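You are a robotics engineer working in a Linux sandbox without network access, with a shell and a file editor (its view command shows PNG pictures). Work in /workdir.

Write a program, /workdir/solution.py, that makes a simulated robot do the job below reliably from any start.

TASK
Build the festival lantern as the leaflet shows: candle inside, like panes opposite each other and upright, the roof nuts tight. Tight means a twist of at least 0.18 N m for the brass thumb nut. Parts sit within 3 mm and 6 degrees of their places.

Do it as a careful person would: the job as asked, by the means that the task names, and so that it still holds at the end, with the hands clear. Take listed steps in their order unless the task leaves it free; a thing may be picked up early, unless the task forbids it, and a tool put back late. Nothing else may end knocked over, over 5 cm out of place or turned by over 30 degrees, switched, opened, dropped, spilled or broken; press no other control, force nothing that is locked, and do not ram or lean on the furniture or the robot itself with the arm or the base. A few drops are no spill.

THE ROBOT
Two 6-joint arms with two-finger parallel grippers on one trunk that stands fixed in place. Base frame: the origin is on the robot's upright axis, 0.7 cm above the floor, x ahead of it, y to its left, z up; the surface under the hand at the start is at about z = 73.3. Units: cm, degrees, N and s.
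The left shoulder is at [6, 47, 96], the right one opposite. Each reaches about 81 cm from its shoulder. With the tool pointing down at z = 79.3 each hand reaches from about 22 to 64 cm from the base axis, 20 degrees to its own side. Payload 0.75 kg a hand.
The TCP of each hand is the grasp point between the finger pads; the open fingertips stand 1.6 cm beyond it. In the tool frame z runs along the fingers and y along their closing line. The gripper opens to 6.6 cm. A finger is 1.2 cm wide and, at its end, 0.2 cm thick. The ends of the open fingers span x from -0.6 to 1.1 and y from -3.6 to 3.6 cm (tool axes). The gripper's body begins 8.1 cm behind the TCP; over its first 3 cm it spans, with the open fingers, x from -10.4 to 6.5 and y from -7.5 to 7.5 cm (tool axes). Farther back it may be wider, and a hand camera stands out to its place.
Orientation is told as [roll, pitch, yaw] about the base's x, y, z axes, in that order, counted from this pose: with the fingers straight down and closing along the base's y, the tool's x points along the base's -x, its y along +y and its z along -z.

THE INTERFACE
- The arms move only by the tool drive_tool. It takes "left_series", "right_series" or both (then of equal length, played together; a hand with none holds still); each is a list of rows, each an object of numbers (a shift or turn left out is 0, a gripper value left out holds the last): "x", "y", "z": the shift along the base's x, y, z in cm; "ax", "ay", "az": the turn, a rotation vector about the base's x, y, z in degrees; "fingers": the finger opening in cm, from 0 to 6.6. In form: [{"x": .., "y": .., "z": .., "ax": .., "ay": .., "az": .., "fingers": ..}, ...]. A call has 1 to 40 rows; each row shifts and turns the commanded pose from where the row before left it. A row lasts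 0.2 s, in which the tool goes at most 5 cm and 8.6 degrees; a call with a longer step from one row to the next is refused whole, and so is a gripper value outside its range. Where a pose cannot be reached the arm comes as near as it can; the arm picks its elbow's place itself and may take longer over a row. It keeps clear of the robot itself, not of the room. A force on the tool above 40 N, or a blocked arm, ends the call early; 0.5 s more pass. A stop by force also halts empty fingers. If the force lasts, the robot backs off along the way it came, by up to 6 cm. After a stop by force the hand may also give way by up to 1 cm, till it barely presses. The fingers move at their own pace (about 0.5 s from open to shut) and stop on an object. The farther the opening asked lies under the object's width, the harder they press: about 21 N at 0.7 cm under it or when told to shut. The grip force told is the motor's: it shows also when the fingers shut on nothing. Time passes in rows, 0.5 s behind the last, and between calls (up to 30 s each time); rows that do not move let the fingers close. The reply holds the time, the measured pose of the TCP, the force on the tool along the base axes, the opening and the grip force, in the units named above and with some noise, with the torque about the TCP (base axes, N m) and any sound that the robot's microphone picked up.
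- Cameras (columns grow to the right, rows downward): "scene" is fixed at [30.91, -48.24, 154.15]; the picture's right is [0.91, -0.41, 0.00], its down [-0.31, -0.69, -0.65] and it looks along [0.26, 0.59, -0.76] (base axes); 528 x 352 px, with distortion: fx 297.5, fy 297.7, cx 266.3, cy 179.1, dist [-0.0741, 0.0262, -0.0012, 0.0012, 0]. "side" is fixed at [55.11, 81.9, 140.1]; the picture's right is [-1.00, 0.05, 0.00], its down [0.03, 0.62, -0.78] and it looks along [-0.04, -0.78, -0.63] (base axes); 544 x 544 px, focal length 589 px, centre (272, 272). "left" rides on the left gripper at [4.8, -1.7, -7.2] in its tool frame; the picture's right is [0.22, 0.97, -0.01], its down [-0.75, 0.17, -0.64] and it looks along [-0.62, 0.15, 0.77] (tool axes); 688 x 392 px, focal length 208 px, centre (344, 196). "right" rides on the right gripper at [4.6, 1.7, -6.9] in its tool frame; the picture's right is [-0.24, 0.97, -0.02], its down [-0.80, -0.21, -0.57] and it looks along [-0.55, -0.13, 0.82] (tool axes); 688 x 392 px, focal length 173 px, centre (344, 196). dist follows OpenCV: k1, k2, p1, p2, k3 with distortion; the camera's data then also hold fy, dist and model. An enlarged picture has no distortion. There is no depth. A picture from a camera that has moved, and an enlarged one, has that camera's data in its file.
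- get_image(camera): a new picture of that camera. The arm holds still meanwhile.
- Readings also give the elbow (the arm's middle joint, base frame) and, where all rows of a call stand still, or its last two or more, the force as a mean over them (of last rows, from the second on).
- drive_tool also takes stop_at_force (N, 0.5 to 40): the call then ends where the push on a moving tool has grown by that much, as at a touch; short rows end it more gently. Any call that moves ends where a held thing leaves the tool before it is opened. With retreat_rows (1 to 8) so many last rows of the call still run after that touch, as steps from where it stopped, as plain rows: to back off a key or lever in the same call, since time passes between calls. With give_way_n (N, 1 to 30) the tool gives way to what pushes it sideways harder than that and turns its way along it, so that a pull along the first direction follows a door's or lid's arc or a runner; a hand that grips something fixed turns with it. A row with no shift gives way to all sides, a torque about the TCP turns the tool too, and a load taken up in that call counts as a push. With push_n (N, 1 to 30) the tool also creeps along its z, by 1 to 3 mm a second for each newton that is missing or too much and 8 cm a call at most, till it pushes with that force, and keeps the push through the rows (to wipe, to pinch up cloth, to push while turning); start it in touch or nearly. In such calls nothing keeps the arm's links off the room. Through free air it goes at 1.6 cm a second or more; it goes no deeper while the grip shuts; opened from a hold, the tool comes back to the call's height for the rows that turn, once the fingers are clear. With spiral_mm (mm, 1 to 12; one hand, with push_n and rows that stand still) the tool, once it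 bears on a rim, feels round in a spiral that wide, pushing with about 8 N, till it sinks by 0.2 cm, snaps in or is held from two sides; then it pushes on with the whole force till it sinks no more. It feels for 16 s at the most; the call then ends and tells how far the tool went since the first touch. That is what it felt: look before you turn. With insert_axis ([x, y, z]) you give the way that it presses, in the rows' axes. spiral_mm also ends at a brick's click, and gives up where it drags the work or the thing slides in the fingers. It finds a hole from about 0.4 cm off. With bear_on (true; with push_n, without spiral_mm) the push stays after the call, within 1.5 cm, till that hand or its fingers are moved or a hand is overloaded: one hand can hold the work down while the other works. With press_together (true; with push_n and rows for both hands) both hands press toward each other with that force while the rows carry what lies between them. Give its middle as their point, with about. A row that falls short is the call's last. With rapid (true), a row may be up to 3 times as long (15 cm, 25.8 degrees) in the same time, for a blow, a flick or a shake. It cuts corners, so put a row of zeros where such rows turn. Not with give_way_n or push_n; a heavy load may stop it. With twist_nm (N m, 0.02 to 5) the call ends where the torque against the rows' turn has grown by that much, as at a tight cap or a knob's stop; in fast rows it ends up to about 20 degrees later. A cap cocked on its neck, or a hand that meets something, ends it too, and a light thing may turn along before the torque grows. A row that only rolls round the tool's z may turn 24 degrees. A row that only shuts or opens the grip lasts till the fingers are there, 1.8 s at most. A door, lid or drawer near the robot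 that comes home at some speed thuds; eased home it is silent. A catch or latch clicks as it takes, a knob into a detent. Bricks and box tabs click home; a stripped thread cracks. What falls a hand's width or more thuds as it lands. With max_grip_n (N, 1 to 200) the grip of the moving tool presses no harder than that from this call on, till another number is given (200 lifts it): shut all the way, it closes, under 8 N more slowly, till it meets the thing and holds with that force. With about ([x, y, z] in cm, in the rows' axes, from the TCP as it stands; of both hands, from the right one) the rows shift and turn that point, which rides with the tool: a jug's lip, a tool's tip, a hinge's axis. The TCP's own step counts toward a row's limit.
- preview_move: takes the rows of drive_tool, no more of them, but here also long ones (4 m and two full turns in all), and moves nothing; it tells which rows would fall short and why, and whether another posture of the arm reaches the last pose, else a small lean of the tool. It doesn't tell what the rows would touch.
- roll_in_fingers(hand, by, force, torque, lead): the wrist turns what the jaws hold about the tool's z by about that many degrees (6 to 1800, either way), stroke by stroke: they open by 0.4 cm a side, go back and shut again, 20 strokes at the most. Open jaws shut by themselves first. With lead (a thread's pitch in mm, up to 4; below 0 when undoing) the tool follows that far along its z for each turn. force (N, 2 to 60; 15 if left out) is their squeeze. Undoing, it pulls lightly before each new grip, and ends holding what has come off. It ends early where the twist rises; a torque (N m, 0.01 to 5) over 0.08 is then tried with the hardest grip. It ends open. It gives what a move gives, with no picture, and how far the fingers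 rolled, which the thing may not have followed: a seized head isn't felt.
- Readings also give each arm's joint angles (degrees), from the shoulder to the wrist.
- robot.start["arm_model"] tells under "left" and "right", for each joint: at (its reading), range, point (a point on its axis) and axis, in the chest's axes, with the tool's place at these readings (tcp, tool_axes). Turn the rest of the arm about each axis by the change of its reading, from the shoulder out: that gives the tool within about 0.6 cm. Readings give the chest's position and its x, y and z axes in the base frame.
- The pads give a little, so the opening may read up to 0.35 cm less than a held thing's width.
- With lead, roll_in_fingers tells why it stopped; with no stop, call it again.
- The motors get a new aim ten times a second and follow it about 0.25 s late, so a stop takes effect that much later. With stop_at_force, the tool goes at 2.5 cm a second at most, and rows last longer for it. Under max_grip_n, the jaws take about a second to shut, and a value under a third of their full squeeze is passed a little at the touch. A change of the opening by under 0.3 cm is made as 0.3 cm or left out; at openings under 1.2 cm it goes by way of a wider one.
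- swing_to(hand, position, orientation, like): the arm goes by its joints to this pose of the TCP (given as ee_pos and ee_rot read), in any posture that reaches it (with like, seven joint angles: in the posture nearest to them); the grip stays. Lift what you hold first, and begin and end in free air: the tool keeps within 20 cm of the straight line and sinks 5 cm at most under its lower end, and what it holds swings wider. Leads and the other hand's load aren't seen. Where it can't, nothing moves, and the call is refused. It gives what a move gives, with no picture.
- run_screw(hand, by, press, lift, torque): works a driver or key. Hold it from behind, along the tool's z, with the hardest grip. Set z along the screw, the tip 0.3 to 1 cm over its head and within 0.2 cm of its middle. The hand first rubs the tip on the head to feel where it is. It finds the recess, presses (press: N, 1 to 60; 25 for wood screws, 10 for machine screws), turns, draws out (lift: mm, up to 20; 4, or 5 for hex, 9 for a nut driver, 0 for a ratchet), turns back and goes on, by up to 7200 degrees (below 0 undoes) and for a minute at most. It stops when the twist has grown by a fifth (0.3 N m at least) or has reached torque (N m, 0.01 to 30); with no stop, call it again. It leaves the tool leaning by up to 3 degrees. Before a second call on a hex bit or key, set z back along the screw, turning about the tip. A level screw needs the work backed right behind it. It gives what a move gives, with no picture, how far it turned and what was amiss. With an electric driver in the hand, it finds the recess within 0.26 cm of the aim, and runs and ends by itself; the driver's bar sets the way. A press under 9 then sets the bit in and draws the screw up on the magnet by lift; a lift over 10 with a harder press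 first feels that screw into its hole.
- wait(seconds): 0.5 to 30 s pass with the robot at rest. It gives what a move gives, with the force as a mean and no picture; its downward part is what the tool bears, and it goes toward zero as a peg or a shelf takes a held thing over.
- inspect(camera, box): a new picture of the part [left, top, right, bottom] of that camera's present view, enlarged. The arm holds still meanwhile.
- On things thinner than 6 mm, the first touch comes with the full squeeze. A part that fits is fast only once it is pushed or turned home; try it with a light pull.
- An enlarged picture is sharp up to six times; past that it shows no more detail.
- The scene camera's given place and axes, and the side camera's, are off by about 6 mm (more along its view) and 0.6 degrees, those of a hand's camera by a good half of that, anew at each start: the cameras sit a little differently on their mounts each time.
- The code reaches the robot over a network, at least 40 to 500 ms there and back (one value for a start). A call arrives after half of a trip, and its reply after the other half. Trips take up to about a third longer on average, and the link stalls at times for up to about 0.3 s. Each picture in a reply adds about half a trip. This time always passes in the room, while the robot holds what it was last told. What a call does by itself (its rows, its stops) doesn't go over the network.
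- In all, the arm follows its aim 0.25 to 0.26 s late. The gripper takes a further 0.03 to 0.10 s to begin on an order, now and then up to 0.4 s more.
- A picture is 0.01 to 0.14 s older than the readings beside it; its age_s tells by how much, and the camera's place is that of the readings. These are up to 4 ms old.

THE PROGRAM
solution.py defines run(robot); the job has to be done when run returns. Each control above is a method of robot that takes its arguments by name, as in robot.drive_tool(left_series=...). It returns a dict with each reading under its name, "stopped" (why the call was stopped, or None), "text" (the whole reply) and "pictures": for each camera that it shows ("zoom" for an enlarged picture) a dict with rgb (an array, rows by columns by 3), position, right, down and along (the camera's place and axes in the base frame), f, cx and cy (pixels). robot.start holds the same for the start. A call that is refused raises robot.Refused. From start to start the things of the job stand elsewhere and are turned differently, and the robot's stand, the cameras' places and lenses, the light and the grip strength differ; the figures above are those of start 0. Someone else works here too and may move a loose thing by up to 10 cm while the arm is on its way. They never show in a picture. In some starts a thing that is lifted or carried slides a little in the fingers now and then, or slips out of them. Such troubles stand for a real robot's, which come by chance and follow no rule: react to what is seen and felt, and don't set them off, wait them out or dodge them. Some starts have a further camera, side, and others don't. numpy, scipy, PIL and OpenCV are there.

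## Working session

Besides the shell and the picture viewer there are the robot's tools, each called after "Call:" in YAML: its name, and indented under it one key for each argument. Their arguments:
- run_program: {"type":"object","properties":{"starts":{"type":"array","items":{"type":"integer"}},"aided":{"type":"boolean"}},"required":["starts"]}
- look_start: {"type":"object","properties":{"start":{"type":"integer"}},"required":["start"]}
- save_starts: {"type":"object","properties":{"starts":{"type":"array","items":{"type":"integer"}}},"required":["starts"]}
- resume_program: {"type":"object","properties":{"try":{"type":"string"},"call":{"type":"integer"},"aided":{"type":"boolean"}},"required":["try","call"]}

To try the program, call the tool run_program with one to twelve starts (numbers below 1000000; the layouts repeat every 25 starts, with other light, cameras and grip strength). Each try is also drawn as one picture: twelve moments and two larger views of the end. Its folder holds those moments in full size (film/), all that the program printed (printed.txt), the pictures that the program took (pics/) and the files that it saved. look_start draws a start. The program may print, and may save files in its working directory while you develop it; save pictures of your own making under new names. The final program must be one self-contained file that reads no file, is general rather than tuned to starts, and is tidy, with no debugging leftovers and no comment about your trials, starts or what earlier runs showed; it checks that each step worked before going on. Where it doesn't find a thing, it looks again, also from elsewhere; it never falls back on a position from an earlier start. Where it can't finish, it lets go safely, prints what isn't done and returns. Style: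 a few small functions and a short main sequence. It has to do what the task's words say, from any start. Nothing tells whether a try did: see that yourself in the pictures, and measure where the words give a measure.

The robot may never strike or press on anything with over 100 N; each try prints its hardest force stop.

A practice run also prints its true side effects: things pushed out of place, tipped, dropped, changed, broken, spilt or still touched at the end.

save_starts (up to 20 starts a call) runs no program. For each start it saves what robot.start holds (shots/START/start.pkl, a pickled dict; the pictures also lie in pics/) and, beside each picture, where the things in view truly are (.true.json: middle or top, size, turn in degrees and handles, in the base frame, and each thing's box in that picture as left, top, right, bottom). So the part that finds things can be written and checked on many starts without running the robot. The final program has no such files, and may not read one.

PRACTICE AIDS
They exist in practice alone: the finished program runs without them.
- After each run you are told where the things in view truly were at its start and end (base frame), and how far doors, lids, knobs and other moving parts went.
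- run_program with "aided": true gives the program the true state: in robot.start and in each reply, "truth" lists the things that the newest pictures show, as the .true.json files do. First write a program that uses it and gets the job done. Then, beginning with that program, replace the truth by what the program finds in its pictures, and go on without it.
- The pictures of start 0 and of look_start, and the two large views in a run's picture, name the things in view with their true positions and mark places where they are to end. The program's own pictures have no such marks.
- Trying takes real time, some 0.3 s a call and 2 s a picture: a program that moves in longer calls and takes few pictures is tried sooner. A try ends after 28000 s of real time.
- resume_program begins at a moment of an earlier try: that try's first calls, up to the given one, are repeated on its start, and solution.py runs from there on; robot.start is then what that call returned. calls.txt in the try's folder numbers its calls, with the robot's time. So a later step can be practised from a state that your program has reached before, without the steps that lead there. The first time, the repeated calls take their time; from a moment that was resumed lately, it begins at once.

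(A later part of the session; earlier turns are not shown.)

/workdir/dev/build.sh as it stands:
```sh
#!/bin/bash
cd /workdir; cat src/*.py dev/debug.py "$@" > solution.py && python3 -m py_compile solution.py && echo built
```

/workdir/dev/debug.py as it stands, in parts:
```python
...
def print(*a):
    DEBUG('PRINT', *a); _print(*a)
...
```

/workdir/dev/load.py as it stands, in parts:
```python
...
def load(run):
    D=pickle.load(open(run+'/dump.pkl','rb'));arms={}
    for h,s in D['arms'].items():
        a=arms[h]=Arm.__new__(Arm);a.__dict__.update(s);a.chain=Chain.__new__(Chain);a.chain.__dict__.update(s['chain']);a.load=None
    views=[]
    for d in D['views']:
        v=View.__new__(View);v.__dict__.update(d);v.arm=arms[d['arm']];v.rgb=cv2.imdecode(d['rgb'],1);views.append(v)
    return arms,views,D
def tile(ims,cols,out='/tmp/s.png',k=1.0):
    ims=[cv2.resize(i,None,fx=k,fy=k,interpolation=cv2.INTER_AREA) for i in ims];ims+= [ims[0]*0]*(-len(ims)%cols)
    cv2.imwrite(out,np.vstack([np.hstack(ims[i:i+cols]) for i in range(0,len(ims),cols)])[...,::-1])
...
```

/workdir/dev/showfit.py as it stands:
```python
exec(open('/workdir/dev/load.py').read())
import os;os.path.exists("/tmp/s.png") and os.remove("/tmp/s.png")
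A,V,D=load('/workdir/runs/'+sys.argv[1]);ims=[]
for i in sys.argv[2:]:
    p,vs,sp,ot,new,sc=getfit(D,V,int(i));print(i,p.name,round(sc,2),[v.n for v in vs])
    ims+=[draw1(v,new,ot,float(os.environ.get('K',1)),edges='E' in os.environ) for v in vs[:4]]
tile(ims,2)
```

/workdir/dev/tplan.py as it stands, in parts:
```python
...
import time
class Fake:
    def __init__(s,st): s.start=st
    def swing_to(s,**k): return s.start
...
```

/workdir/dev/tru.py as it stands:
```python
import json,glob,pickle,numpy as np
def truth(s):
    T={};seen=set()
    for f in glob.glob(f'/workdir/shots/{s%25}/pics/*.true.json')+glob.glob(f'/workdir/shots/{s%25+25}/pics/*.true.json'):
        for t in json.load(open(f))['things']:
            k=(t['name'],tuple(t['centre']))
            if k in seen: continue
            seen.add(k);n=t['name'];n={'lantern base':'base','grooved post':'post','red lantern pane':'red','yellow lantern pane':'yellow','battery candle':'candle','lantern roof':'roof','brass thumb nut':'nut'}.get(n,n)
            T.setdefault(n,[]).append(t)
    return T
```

```bash
cd /workdir && sed -i 's/^class Fake:/class Fake:\n    Refused=KeyError/' dev/tplan.py; dev/build.sh; tail -12 runs/037_start11/debug.txt | cut -c1-420; cat > /tmp/t.py <<'E'
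exec(open('/workdir/dev/load.py').read())
for s in range(25):
    T=truth(s);print(s,[(t['centre'][:2],t['yaw']) for t in T['red']+T['yellow']][:4]) if len({round(t['yaw']/3) for t in T['red']+T['yellow']})>1 else 0
ims=[]
for r in ('037_start17','037_start24'):
    A,V,D=load('runs/'+r);ims+=[cv2.convertScaleAbs(V[i].rgb,alpha=1.4) for i in (3,4)]
tile(ims,2)
E
OMP_NUM_THREADS=1 python3 /tmp/t.py;  OMP_NUM_THREADS=1 python3 dev/tplan.py 0 11 17 24
```

```text
built
  measure base 0.67 [ 0.01 -0.02  0.01 -0.02 -0.02  0.01] [ 58.25 -16.1   73.14]
    . t184.0 r n4 [ 51.85 -10.61  84.82] lag[-0.01  0.3   0.13 -0.07 -0.09 -0.13] gap 2.90 0N F[0.1, -0.3, 1.6]   
    . t185.7 r n4 [ 51.76 -10.67  83.97] lag[ 0.05  0.58 -0.34 -0.03  0.08  0.22] gap 2.90 0N F[-4.8, -3.7, 0.6]   
    . t187.4 r n4 [ 52.08 -10.4   83.58] lag[ 0.04  0.27  0.41 -0.12 -0.1  -0.08] gap 2.90 0N F[0.7, 0.0, 0.7]   
    . t189.2 r n4 [ 51.95 -10.55  82.98] lag[ 0.03 -0.8   0.13 -0.03  0.19  0.15] gap 2.90 0N F[7.1, 5.1, -0.8]   
  at grasp [ 0.   -0.04 -0.22 -0.05 -0.01  0.21] -0.80
    . t190.5 r n1 [ 51.94 -10.55  82.98] lag[ 0.02 -0.73  0.17 -0.04  0.1   0.04] gap 0.82 28N F[4.5, 4.3, -0.1]   
  grip base 0.82 0.85
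    . t199.5 r n40 [26.05  2.05 82.76] lag[ 1.07  0.46 -0.79  0.11  0.57  0.19] gap 0.46 28N F[-1.7, -8.5, -0.1]   
    ! t202.9 r n16 [25.53  9.25 83.19] lag[ 0.22  4.31 -7.41 -0.34  3.72  2.8 ] gap 0.00 22N F[1.8, 4.4, 0.6]  STOPPED stopped in row 11 (right hand): the held thing left the tool; the commanded pose is now the measured one ['stopped in row 11 (right hand): the held thing left the tool; the commanded pose is now the measured one']
PRINT the right arm was stopped: stopped in row 11 (right hand): the held thing left the tool; the commanded pose is now the measured one
real 187
17 [([49.8, 22.4], -98.0), ([56.1, 21.5], -98.0), ([60.0, 20.5], -85.0), ([68.7, 19.8], -98.0)]
24 [([47.3, 22.7], -107.0), ([51.4, 22.8], -117.0), ([58.3, 19.4], -107.0), ([63.8, 17.7], -107.0)]
0 drag 12 l lean15 ->[30.1  5.6] turn -19 nuts0 room 2.1 walls0 caR:0/2 poL:0/1 poL:5/7 poL:0/1 poL:0/1 reL:0/3 reL:0/3 yeL:0/2 yeL:5/38 roR:20/22 nuR:0/0 nuR:0/0 nuR:15/28 nuR:20/37 3s
11 drag 103 r lean5 ->[29.5  0.7] turn -20 nuts0 room -0.5 walls15 caR:0/22 poL:0/1 poL:25/32 poL:0/2 poL:0/2 reL:5/10 reL:10/20 yeL:0/2 yeL:35/57 roR:5/10 nuR:0/0 nuR:0/0 nuR:10/19 nuR:15/28 3s
17 drag 14 l lean5 ->[29.4  5.4] turn 18 nuts1 room 4.6 walls0 [aside nuR:0/4 [ 31. -26.]] caR:0/23 poL:0/0 poL:5/10 poL:0/1 poL:20/23 reL:0/2 reL:0/9 yeL:5/11 yeL:0/116 roR:5/6 nuR:0/0 nuR:0/0 nuR:25/43 nuR:10/19 4s
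24 drag 12 l lean20 ->[30.  4.] turn 9 nuts1 room 2.9 walls0 [aside nuR:0/9 [ 31. -26.]] caR:0/10 poL:0/5 poL:0/0 poL:0/1 poL:15/20 reL:0/2 reL:0/2 yeL:0/5 yeL:0/69 roR:0/0 nuR:0/4 nuR:5/14 nuR:15/38 nuR:0/4 4s
```

View /tmp/s.png

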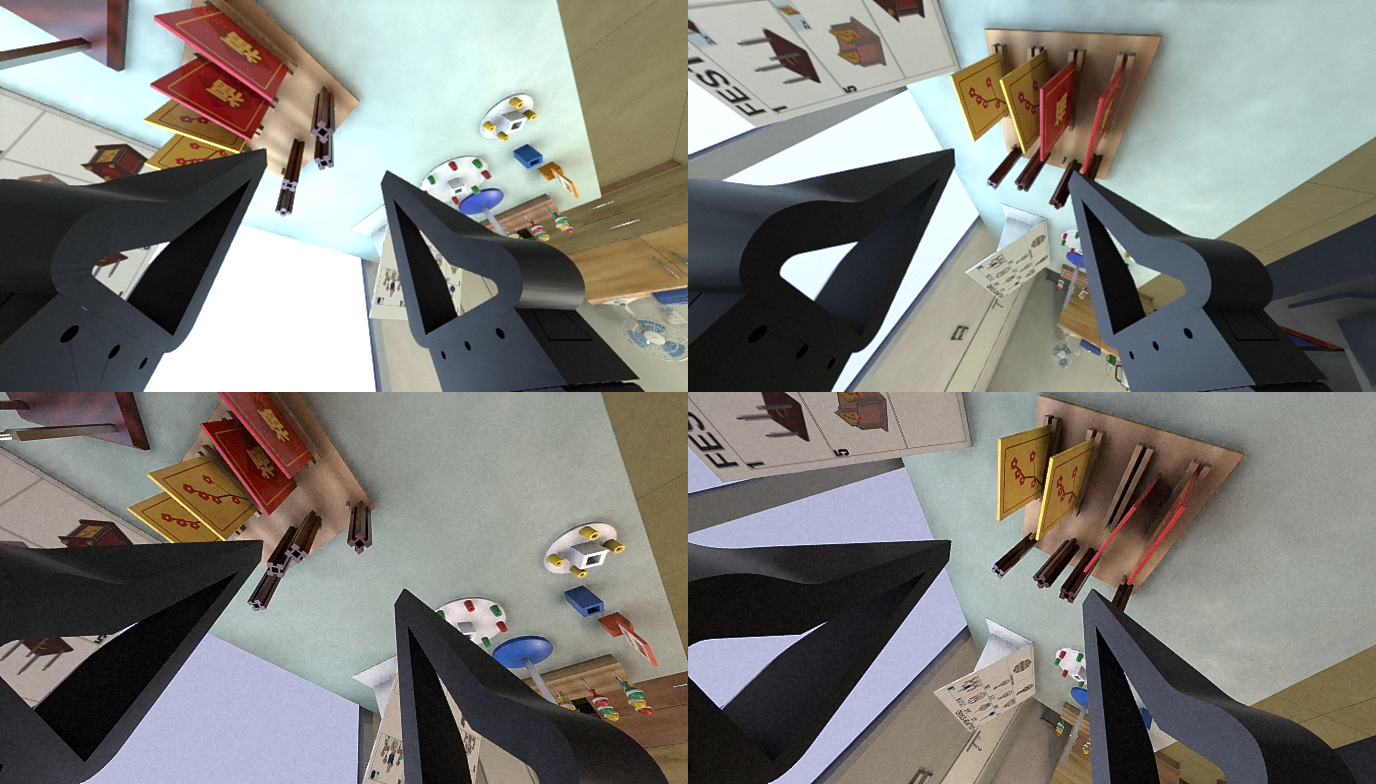

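View /workdir/runs/037_start11/film.png

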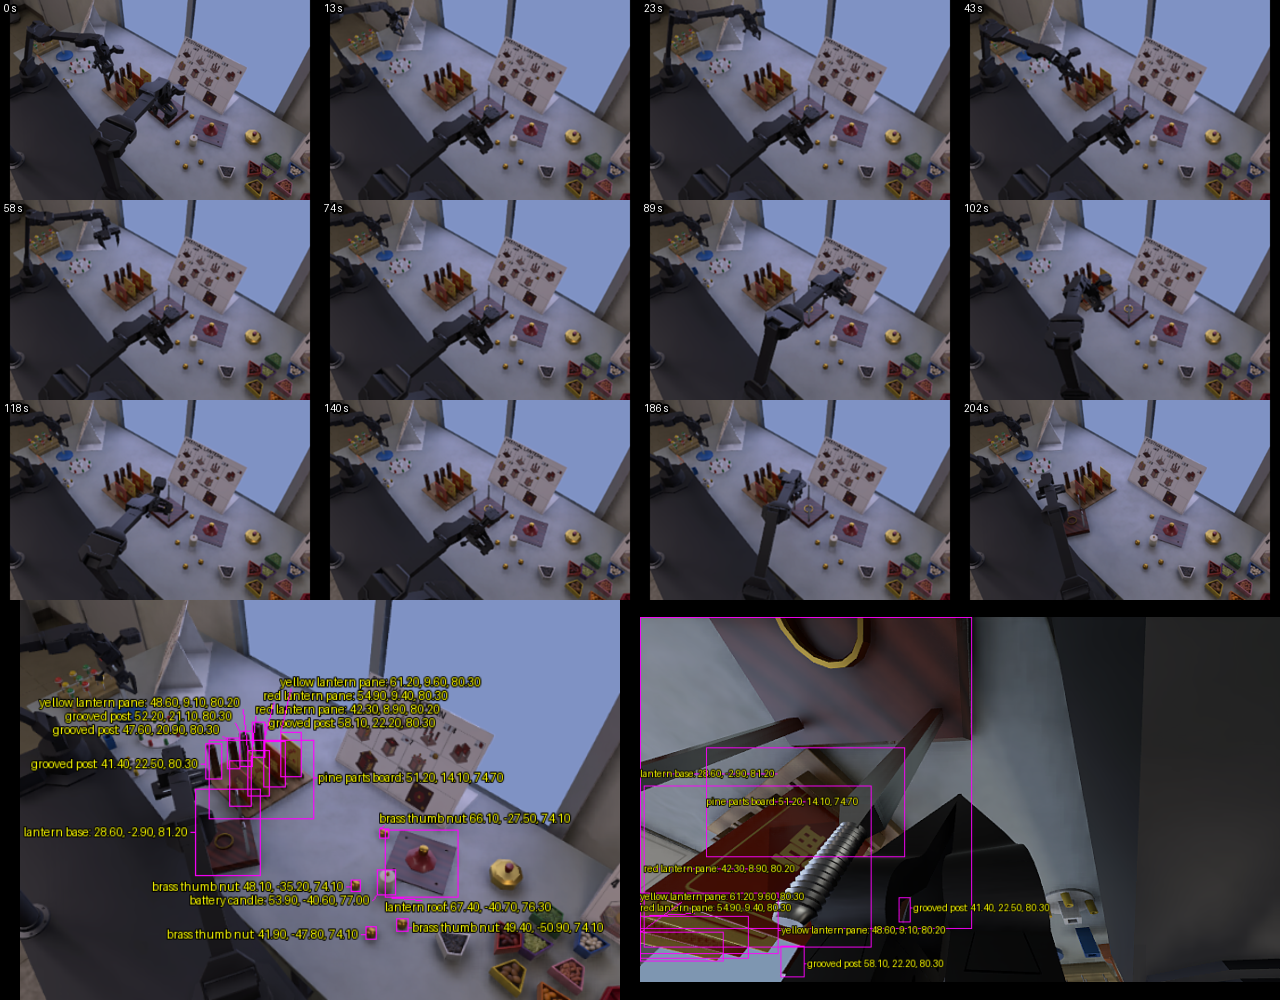

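Call:
run_program:
  starts: [0,3,17,24]

```text
start 0: the program ran to its end; ended at 1867 s after 887 calls; force stops 0; side effects: none; picture: runs/038_start0/film.png
truly, at the start (base frame, cm): lantern base middle [59.2, 9.7, 80.8], turned -99.0 degrees; grooved post middle [47.3, 45.4, 80.0], turned 91.0 degrees; grooved post middle [54.0, 45.9, 80.0], turned -35.0 degrees; grooved post middle [59.1, 42.8, 80.0], turned -69.0 degrees; grooved post middle [64.3, 43.8, 80.0], turned -117.0 degrees; red lantern pane middle [49.1, 30.9, 79.9], turned -83.0 degrees; yellow lantern pane middle [60.9, 32.2, 79.9], turned -83.0 degrees; red lantern pane middle [55.0, 31.6, 79.9], turned -83.0 degrees; yellow lantern pane middle [66.8, 32.9, 79.9], turned -83.0 degrees; battery candle middle [56.8, -27.2, 76.9], turned 111.0 degrees; lantern roof middle [62.1, -13.7, 76.3], turned -94.0 degrees; brass thumb nut middle [46.4, -4.9, 74.2], turned 81.0 degrees; brass thumb nut middle [47.5, -10.3, 74.2], turned 72.0 degrees; brass thumb nut middle [41.1, -15.6, 74.2], turned 49.0 degrees; brass thumb nut middle [47.2, -27.4, 74.2], turned 61.0 degrees; pine parts board middle [57.7, 36.4, 74.8], turned -83.0 degrees
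truly, at the end (base frame, cm): lantern base middle [30.9, 5.9, 80.8], turned -117.0 degrees; grooved post middle [38.3, 8.3, 81.2], turned 63.0 degrees; grooved post middle [33.3, -1.4, 81.2], turned -26.0 degrees; grooved post middle [28.5, 13.3, 81.2], turned -117.0 degrees; grooved post middle [23.5, 3.6, 81.2], turned -118.0 degrees; red lantern pane middle [26.0, 8.4, 81.1], turned -117.0 degrees; yellow lantern pane middle [28.4, 1.1, 81.1], turned -27.0 degrees; red lantern pane middle [35.7, 3.4, 81.1], turned -117.0 degrees; yellow lantern pane middle [33.3, 10.8, 81.1], turned 153.0 degrees; battery candle middle [30.9, 5.9, 79.1], turned 159.0 degrees; lantern roof middle [31.0, 6.0, 89.8], turned -27.0 degrees; brass thumb nut middle [46.4, -4.9, 74.2], turned 81.0 degrees; brass thumb nut middle [47.5, -10.3, 74.2], turned 72.0 degrees; brass thumb nut middle [41.1, -15.6, 74.2], turned 49.0 degrees; brass thumb nut middle [47.2, -27.4, 74.2], turned 61.0 degrees; yellow walnut dish middle [46.6, -50.2, 75.0], turned 167.0 degrees
Mishap: the base is not where it was.
Mishap: the base is not to be seen.
Mishap: the base is not to be seen.
Mishap: the base is not to be seen.
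Mishap: the base is not to be seen.
Not built in: roof, nut, nut, nut, nut

start 3: the program ran to its end; ended at 1903 s after 917 calls; force stops 0; side effects: none; picture: runs/038_start3/film.png
truly, at the start (base frame, cm): lantern base middle [62.3, 12.4, 81.9], turned -50.0 degrees; grooved post middle [48.2, 40.6, 81.1], turned -100.0 degrees; grooved post middle [55.7, 43.0, 81.1], turned -82.0 degrees; grooved post middle [60.2, 41.2, 81.1], turned -176.0 degrees; grooved post middle [64.4, 40.5, 81.1], turned -75.0 degrees; red lantern pane middle [47.8, 31.7, 81.1], turned -94.0 degrees; yellow lantern pane middle [58.9, 30.9, 81.1], turned -94.0 degrees; red lantern pane middle [53.3, 31.3, 81.1], turned -94.0 degrees; yellow lantern pane middle [64.4, 30.5, 81.1], turned -94.0 degrees; battery candle middle [67.1, -27.3, 78.3], turned 102.0 degrees; lantern roof middle [65.9, -16.1, 77.7], turned -73.0 degrees; brass thumb nut middle [39.4, 5.6, 75.7], turned 49.0 degrees; brass thumb nut middle [45.1, -13.4, 75.7], turned 113.0 degrees; brass thumb nut middle [52.0, -12.1, 75.7], turned 71.0 degrees; brass thumb nut middle [52.3, -27.2, 75.7], turned 131.0 degrees; small socket wheel middle [33.8, 83.0, 76.5], turned -37.0 degrees
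truly, at the end (base frame, cm): lantern base middle [31.6, 3.6, 81.9], turned -27.0 degrees; grooved post middle [38.4, 5.8, 82.2], turned -117.0 degrees; grooved post middle [24.7, 1.3, 82.2], turned -117.0 degrees; grooved post middle [29.4, 10.4, 82.2], turned 149.0 degrees; grooved post middle [33.8, -3.3, 82.2], turned -117.0 degrees; red lantern pane middle [27.0, 5.9, 82.2], turned -116.0 degrees; yellow lantern pane middle [29.3, -1.1, 82.2], turned -27.0 degrees; red lantern pane middle [36.2, 1.2, 82.2], turned 63.0 degrees; yellow lantern pane middle [33.9, 8.0, 82.2], turned -27.0 degrees; battery candle middle [31.6, 3.7, 80.3], turned 150.0 degrees; lantern roof middle [31.6, 3.7, 90.3], turned -27.0 degrees; brass thumb nut middle [28.6, 27.1, 75.7], turned 49.0 degrees; brass thumb nut middle [45.1, -13.4, 75.7], turned 113.0 degrees; brass thumb nut middle [52.0, -12.1, 75.7], turned 71.0 degrees; brass thumb nut middle [52.3, -27.2, 75.7], turned 131.0 degrees; white melon seed dish middle [42.2, -37.0, 76.7], turned -41.0 degrees
Mishap: the base is not where it was.
Mishap: the base is not to be seen.
Mishap: the base is not to be seen.
Mishap: the base is not to be seen.
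Mishap: the base is not to be seen.
Not built in: roof, nut, nut, nut, nut

start 17: the program ran to its end; ended at 1970 s after 818 calls; force stops 0; side effects: none; picture: runs/038_start17/film.png
truly, at the start (base frame, cm): lantern base middle [54.6, -0.3, 81.1], turned -101.0 degrees; grooved post middle [51.2, 33.8, 80.2], turned -10.0 degrees; grooved post middle [55.4, 36.3, 80.2], turned -40.0 degrees; grooved post middle [62.4, 33.6, 80.2], turned 97.0 degrees; grooved post middle [70.2, 35.1, 80.2], turned -120.0 degrees; red lantern pane middle [49.8, 22.4, 80.1], turned -98.0 degrees; yellow lantern pane middle [60.0, 20.5, 80.1], turned -85.0 degrees; red lantern pane middle [56.1, 21.5, 80.1], turned -98.0 degrees; yellow lantern pane middle [68.7, 19.8, 80.1], turned -98.0 degrees; battery candle middle [55.3, -39.1, 76.9], turned 66.0 degrees; lantern roof middle [62.6, -24.2, 76.2], turned -88.0 degrees; brass thumb nut middle [39.5, -7.9, 74.0], turned 132.0 degrees; brass thumb nut middle [51.4, -20.7, 74.0], turned 108.0 degrees; brass thumb nut middle [44.8, -23.5, 74.0], turned 107.0 degrees; brass thumb nut middle [48.9, -40.9, 74.0], turned 43.0 degrees; small socket wheel middle [35.9, 67.0, 74.8], turned -130.0 degrees
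truly, at the end (base frame, cm): lantern base middle [29.6, 6.0, 81.1], turned -83.0 degrees; grooved post middle [34.7, 12.4, 81.5], turned -85.0 degrees; grooved post middle [24.6, -0.5, 81.5], turned -85.0 degrees; grooved post middle [23.2, 11.1, 81.5], turned 7.0 degrees; grooved post middle [36.2, 0.8, 81.5], turned -82.0 degrees; red lantern pane middle [23.9, 5.2, 81.4], turned -83.0 degrees; yellow lantern pane middle [30.5, 0.1, 81.4], turned -173.0 degrees; red lantern pane middle [35.4, 6.5, 81.4], turned -83.0 degrees; yellow lantern pane middle [70.5, 19.6, 80.1], turned -94.0 degrees; battery candle middle [29.7, 5.9, 79.2], turned 104.0 degrees; lantern roof middle [62.6, -24.2, 76.2], turned -88.0 degrees; brass thumb nut middle [28.6, -26.5, 74.0], turned -19.0 degrees; brass thumb nut middle [51.4, -20.7, 74.0], turned 108.0 degrees; brass thumb nut middle [44.8, -23.5, 74.0], turned 107.0 degrees; brass thumb nut middle [48.9, -40.9, 74.0], turned 43.0 degrees; white melon seed dish middle [47.9, -55.0, 74.8], turned -2.0 degrees
Mishap: the fingers missed the yellow pane.
Mishap: the fingers missed the yellow pane.
Mishap: the fingers missed the yellow pane.
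Mishap: the base is not to be seen.
Mishap: the fingers missed the yellow pane.
Not built in: yellow pane, roof, nut, nut, nut, nut

start 24: the program ran to its end; ended at 2080 s after 928 calls; force stops 0; side effects: none; picture: runs/038_start24/film.png
truly, at the start (base frame, cm): lantern base middle [57.9, -2.3, 80.5], turned -67.0 degrees; grooved post middle [50.2, 36.6, 79.7], turned 169.0 degrees; grooved post middle [56.0, 31.3, 79.7], turned 170.0 degrees; grooved post middle [59.9, 30.2, 79.7], turned -155.0 degrees; grooved post middle [67.9, 30.7, 79.7], turned 144.0 degrees; red lantern pane middle [47.3, 22.7, 79.7], turned -107.0 degrees; yellow lantern pane middle [58.3, 19.4, 79.7], turned -107.0 degrees; red lantern pane middle [51.4, 22.8, 79.7], turned -117.0 degrees; yellow lantern pane middle [63.8, 17.7, 79.7], turned -107.0 degrees; battery candle middle [44.0, -43.4, 76.7], turned 77.0 degrees; lantern roof middle [60.3, -25.0, 76.1], turned -102.0 degrees; brass thumb nut middle [41.7, -11.1, 74.1], turned 78.0 degrees; brass thumb nut middle [48.9, -20.2, 74.1], turned 114.0 degrees; brass thumb nut middle [40.9, -25.6, 74.1], turned 102.0 degrees; brass thumb nut middle [45.2, -31.5, 74.1], turned 90.0 degrees; small socket wheel middle [34.3, 69.1, 74.9], turned -32.0 degrees
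truly, at the end (base frame, cm): lantern base middle [31.0, 4.0, 80.5], turned -56.0 degrees; grooved post middle [38.3, 2.6, 80.9], turned 124.0 degrees; grooved post middle [32.4, 11.3, 80.9], turned 123.0 degrees; grooved post middle [23.6, 5.5, 80.9], turned 123.0 degrees; grooved post middle [29.5, -3.3, 80.9], turned 124.0 degrees; red lantern pane middle [33.9, -0.4, 80.8], turned -147.0 degrees; yellow lantern pane middle [26.6, 1.0, 80.8], turned 124.0 degrees; red lantern pane middle [28.0, 8.4, 80.8], turned -146.0 degrees; yellow lantern pane middle [35.3, 6.9, 80.8], turned -56.0 degrees; battery candle middle [31.0, 4.1, 78.8], turned 111.0 degrees; lantern roof middle [30.9, 3.9, 89.2], turned -146.0 degrees; brass thumb nut middle [32.4, -25.7, 74.1], turned 93.0 degrees; brass thumb nut middle [48.9, -20.2, 74.1], turned 114.0 degrees; brass thumb nut middle [40.9, -25.6, 74.1], turned 102.0 degrees; brass thumb nut middle [45.2, -31.5, 74.1], turned 90.0 degrees; white melon seed dish middle [44.8, -50.7, 75.1], turned -2.0 degrees
Mishap: the base is not where it was.
Mishap: the base is not to be seen.
Mishap: the base is not to be seen.
Mishap: the base is not to be seen.
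Mishap: the base is not to be seen.
Not built in: roof, nut, nut, nut, nut
```

```bash
cd /workdir; cat > dev/brief.py <<'E'
import sys,re
for r in sys.argv[1:]:
    print('#####',r);out=[]
    for l in open(f'/workdir/runs/{r}/debug.txt'):
        w=l.split()
        if not w: continue
        if l.startswith('== step'): print(' '.join(out));out=[w[2]+' '+w[3][:3]+':']
        elif l.startswith('    !'): out.append('!'+l[l.rfind("['"):].strip()[2:70]+'!')
        elif w[0]=='plan': out.append(re.sub(r'.* (l|r)(?:eft|ight) .*cost (\d+)\S* lean (\d+).*\n',r'\1\2/\3',l))
        elif w[0]=='measure': out.append(w[1][0]+re.search(r' 0(\.\d\d) ',l).group(1))
        elif w[0]=='WIDE': out.append('WIDE'+w[1])
        elif w[0]=='seated':
            v=[float(x) for x in l[l.index('[')+1:l.index(']')].split()];out.append('SEAT%s(%.2f,%.2f)'%(re.search(r' 0(\.\d\d) ',l).group(1),(v[0]**2+v[1]**2)**.5,v[2]))
        elif w[0]=='stroke': out.append('~')
        elif w[0]=='PRINT': out.append('<'+' '.join(w[1:])[:60]+'>')
        elif w[0]=='real': out.append(l.strip())
    print(' '.join(out))
E
python3 dev/brief.py 038_start{0,3,17,24}; grep -A22 'plan yellow' runs/038_start17/debug.txt | sed -n '24,47p' | cut -c1-200
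```

```text
##### 038_start0
b.66 b.64 b.67 b.65
0 can: r4/0 c.75 c.68 b.68 c.51 b.67 SEAT.48(0.03,-0.07)
1 pos: l0/0 p.80 p.85 b.63 p.69 b.58 SEAT.72(0.04,0.00)
2 pos: l1/0 p.80 p.82 b.66 p.68 b.65 p.60 b.65 p.62 b.63 SEAT.65(0.08,-0.01)
3 pos: l1/0 p.83 p.85 b.62 p.64 b.57 SEAT.61(0.01,-0.01)
4 pos: l7/5 p.80 p.83 b.61 p.71 b.56 SEAT.71(0.04,-0.01)
5 red: l4/0 r.82 r.84 b.61 r.71 b.62 SEAT.65(0.01,-0.01)
6 red: l4/0 WIDE0.80 r.91 WIDE0.60 r.82 b.60 r.59 b.58 r.64 b.54 SEAT.54(0.04,0.02)
7 yel: l3/0 y.85 y.79 b.61 y.77 b.49 SEAT.68(0.08,0.14)
8 yel: l22/10 y.79 y.80 b.59 y.68 b.57 SEAT.64(0.03,-0.02)
9 roo: r22/20 r.79 r.83 b.64 r.67 b.26 <Mishap: the base is not where it was.> <Mishap: the base is not to be seen.> <Mishap: the base is not to be seen.> <Mishap: the base is not to be seen.> <Mishap: the base is not to be seen.> <Not built in: roof, nut, nut, nut, nut> real 1688
##### 038_start3
l21/0 n.73 n.75 b.68 b.69 b.65 b.51
0 can: r40/15 c.71 c.69 b.64 c.43 b.61 SEAT.49(0.10,-0.05)
1 pos: l1/0 p.74 p.84 b.50 p.69 b.48 SEAT.73(0.09,-0.08)
2 pos: l1/0 p.79 p.84 b.57 p.61 b.58 p.64 b.59 p.64 b.59 SEAT.63(0.04,0.02)
3 pos: l2/0 p.78 p.84 b.54 p.72 b.51 SEAT.66(0.03,-0.03)
4 pos: l18/15 WIDE0.59 p.74 p.80 b.51 p.71 b.51 p.70 b.47 SEAT.70(0.08,-0.10)
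5 red: l4/0 r.82 r.86 b.56 r.63 b.54 SEAT.69(0.01,0.01)
6 red: l6/0 r.79 r.82 b.59 r.59 b.59 r.57 b.56 r.59 b.53 SEAT.42(0.10,-0.08)
7 yel: l4/0 y.93 y.79 b.53 y.66 b.42 SEAT.47(0.02,-0.13)
8 yel: l28/0 y.82 y.81 b.57 y.62 b.50 SEAT.49(0.03,0.06)
9 roo: r26/25 r.84 r.82 b.56 r.69 b.24 <Mishap: the base is not where it was.> <Mishap: the base is not to be seen.> <Mishap: the base is not to be seen.> <Mishap: the base is not to be seen.> <Mishap: the base is not to be seen.> <Not built in: roof, nut, nut, nut, nut> real 1739
##### 038_start17
r5/0 n.69 n.71 b.77 b.77 b.59 b.70
0 can: r25/0 c.73 c.68 b.52 c.44 b.55 SEAT.50(0.04,-0.03)
1 pos: l1/0 p.80 p.84 b.69 p.76 b.61 SEAT.77(0.06,-0.05)
2 pos: l1/0 WIDE0.78 p.85 p.87 b.67 p.70 b.66 SEAT.70(0.01,-0.02)
3 pos: l2/0 p.79 p.84 b.62 p.77 b.56 SEAT.80(0.01,-0.00)
4 pos: l30/20 p.80 WIDE0.80 p.87 b.64 p.70 b.59 SEAT.72(0.04,0.06)
5 red: l3/0 WIDE0.61 r.87 r.87 b.65 r.63 b.59 SEAT.67(0.06,0.02)
6 red: l14/0 r.80 WIDE0.80 r.89 b.63 r.67 b.63 SEAT.80(0.05,0.01)
7 yel: l12/5 y.85 y.53 b.62 y.75 b.53 SEAT.79(0.03,-0.14)
8 yel: l139/5 WIDE0.63 y.76 y.72 <Mishap: the fingers missed the yellow pane.>
9 yel: l133/10 WIDE0.64 y.75 WIDE0.65 y.74 <Mishap: the fingers missed the yellow pane.>
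10 yel: l138/10 WIDE0.70 y.81 y.78 <Mishap: the fingers missed the yellow pane.> <Mishap: the base is not to be seen.>
11 yel: l138/10 WIDE0.65 y.85 y.83 <Mishap: the fingers missed the yellow pane.> <Not built in: yellow pane, roof, nut, nut, nut, nut> real 1559
##### 038_start24
r5/0 n.71 n.72 b.76 b.74 b.69 b.65
0 can: r11/0 c.73 c.70 b.60 c.41 b.60 SEAT.45(0.10,-0.03)
1 pos: l0/0 p.81 p.82 b.65 p.67 b.64 p.66 b.58 SEAT.75(0.04,-0.02)
2 pos: l0/0 p.76 p.78 b.64 p.64 b.60 SEAT.65(0.00,-0.04)
3 pos: l2/0 p.78 p.80 b.62 p.70 b.60 SEAT.73(0.06,0.01)
4 pos: l16/15 p.79 p.83 b.59 p.67 b.58 p.65 b.59 p.66 b.59 p.65 b.53 SEAT.63(0.12,0.03)
5 red: l5/0 r.79 r.79 b.59 r.70 b.56 SEAT.59(0.06,0.04)
6 red: l5/0 r.89 r.87 b.54 r.69 b.53 SEAT.79(0.00,0.04)
7 yel: l3/0 y.92 y.88 b.60 y.72 b.53 SEAT.81(0.01,0.00)
8 yel: l74/0 y.81 y.78 b.54 y.69 b.60 SEAT.69(0.02,-0.01)
9 roo: r2/0 r.83 r.83 b.59 r.65 b.26 <Mishap: the base is not where it was.> <Mishap: the base is not to be seen.> <Mishap: the base is not to be seen.> <Mishap: the base is not to be seen.> <Mishap: the base is not to be seen.> <Not built in: roof, nut, nut, nut, nut> real 1795
--
plan yellow pane left [68.36 20.04] cost 139.45 lean 5.00 [-20.49  71.01  11.24  -9.73 100.01  76.82] [-57.04  19.6  101.42   1.33  58.02 -66.53]
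    . t1219.0 r n29 [ 29.81 -44.01 102.49] lag[ 0.02  0.34  0.51 -0.37 -0.49  0.2 ] gap 6.56 0N F[2.1, 0.1, 0.9]   
    . t1221.0 l n5 [31.2  -0.18 93.53] lag[-0.01 -1.03  0.4   0.12 -0.31 -0.05] gap 2.92 0N F[0.3, -0.2, -2.1]   
    . t1227.9 l n29 [68.16 20.1  93.5 ] lag[-0.17  1.58 -1.89  0.71  0.72 -0.31] gap 6.59 0N F[-4.5, 1.4, 0.0]   
    . t1229.7 l n4 [68.17 20.2  93.02] lag[-0.44  1.67 -2.24  0.81  1.03 -0.79] gap 6.59 0N F[-8.6, 2.9, -0.8]   
    . view 118 left f=409
    . fit 197
    . fit 198
  WIDE 0.63 0.76
  measure yellow pane 0.76 [ 0.48  0.56 -0.85 -1.11  0.02  1.16] [68.82 19.49 72.92]
    . t1233.4 l n9 [68.86 19.56 87.16] lag[-0.29  1.16 -1.53  0.48  0.63 -0.96] gap 2.89 0N F[-8.5, 3.7, -0.2]   
    . view 119 left f=326
    . fit 199
    . fit 200
  measure yellow pane 0.72 [-0.35  0.25 -0.05  0.17  0.    0.01] [69.11 19.81 72.85]
    . t1236.6 l n7 [69.16 19.69 86.63] lag[ 0.08 -0.22  0.36  0.02 -0.45 -0.19] gap 2.89 0N F[6.8, -1.9, 0.1]   
    . t1239.0 l n7 [69.04 19.77 84.92] lag[ 0.06 -0.42 -0.82 -0.09  0.51  0.02] gap 2.89 0N F[8.9, -3.1, -0.6]   
    . t1241.3 l n7 [69.17 19.66 84.08] lag[ 0.03 -1.62  1.32  0.13 -0.63 -0.  ] gap 2.89 0N F[10.1, -3.6, -1.0]   
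    . t1243.7 l n7 [69.27 19.79 84.17] lag[-0.12  1.17 -1.17 -0.05  0.82 -0.05] gap 2.89 0N F[-9.4, 3.3, -0.4]   
  at grasp [  0.08   0.1    0.1  -12.54 -29.8    0.14] -0.40
    . t1245.1 l n1 [69.21 19.66 84.35] lag[-0.03  0.36  0.89  0.09 -0.99  0.97] gap 1.19 33N F[-4.4, 2.4, 2.7]   
  grip yellow pane 1.19 0.42
    . t1246.5 l n1 [69.18 19.68 84.15] lag[-0.04  0.22  0.83  0.08 -0.95  0.38] gap 2.89 0N F[-3.8, 1.8, 0.5]   
```

```bash
cd /workdir && for r in 0 3 17; do grep -B1 -A1 'WIDE' runs/038_start$r/debug.txt | grep -v '^--' | paste - - - | cut -c1-170; done; python3 dev/showfit.py 038_start17 197 198 199 200
```

```text
    . fit 98	  WIDE 0.80 0.91	  measure red pane 0.91 [0.12 0.86 0.14 5.05 0.01 0.79] [56.05 31.43 74.29]
    . fit 100	  WIDE 0.60 0.82	  measure red pane 0.82 [ 0.34 -0.62  0.08 -3.34 -0.02 -0.07] [55.46 31.03 74.3 ]
    . fit 147	  WIDE 0.59 0.74	  measure post 0.74 [-0.23  0.28  0.12  0.19 -0.17  8.39] [65.05 40.51 75.83]
    . fit 132	  WIDE 0.78 0.85	  measure post 0.85 [-0.15  0.02 -0.45  0.22  0.03  1.31] [62.08 33.7  73.44]
    . fit 156	  WIDE 0.80 0.87	  measure post 0.87 [ 0.    0.02 -0.21  0.01  0.02  0.7 ] [69.83 35.52 73.5 ]
    . fit 165	  WIDE 0.61 0.87	  measure red pane 0.87 [ 0.07  0.4  -0.43  1.99  0.11 -0.26] [49.36 22.44 73.55]
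    . fit 178	  WIDE 0.80 0.89	  measure red pane 0.89 [-0.04 -0.08 -0.23 -0.39 -0.01 -0.1 ] [55.45 21.69 73.59]
    . fit 198	  WIDE 0.63 0.76	  measure yellow pane 0.76 [ 0.48  0.56 -0.85 -1.11  0.02  1.16] [68.82 19.49 72.92]
    . fit 298	  WIDE 0.64 0.75	  measure yellow pane 0.75 [ 0.62  0.86 -0.3   4.82 -0.   -0.72] [70.66 19.23 73.06]
    . fit 300	  WIDE 0.65 0.74	  measure yellow pane 0.74 [ 0.82  0.2  -0.08 -0.16  0.    0.1 ] [70.8  18.39 73.  ]
    . fit 396	  WIDE 0.70 0.81	  measure yellow pane 0.81 [ 0.12 -1.78 -0.19 -6.06  0.08 -0.28] [71.07 19.79 73.44]
    . fit 513	  WIDE 0.65 0.85	  measure yellow pane 0.85 [ 0.69 -1.28 -1.22 -4.61  0.08 -0.37] [71.49 20.5  72.33]
197 yellow pane 0.63 [118]
198 yellow pane 0.76 [118]
199 yellow pane 0.72 [119]
200 yellow pane 0.75 [119]
```

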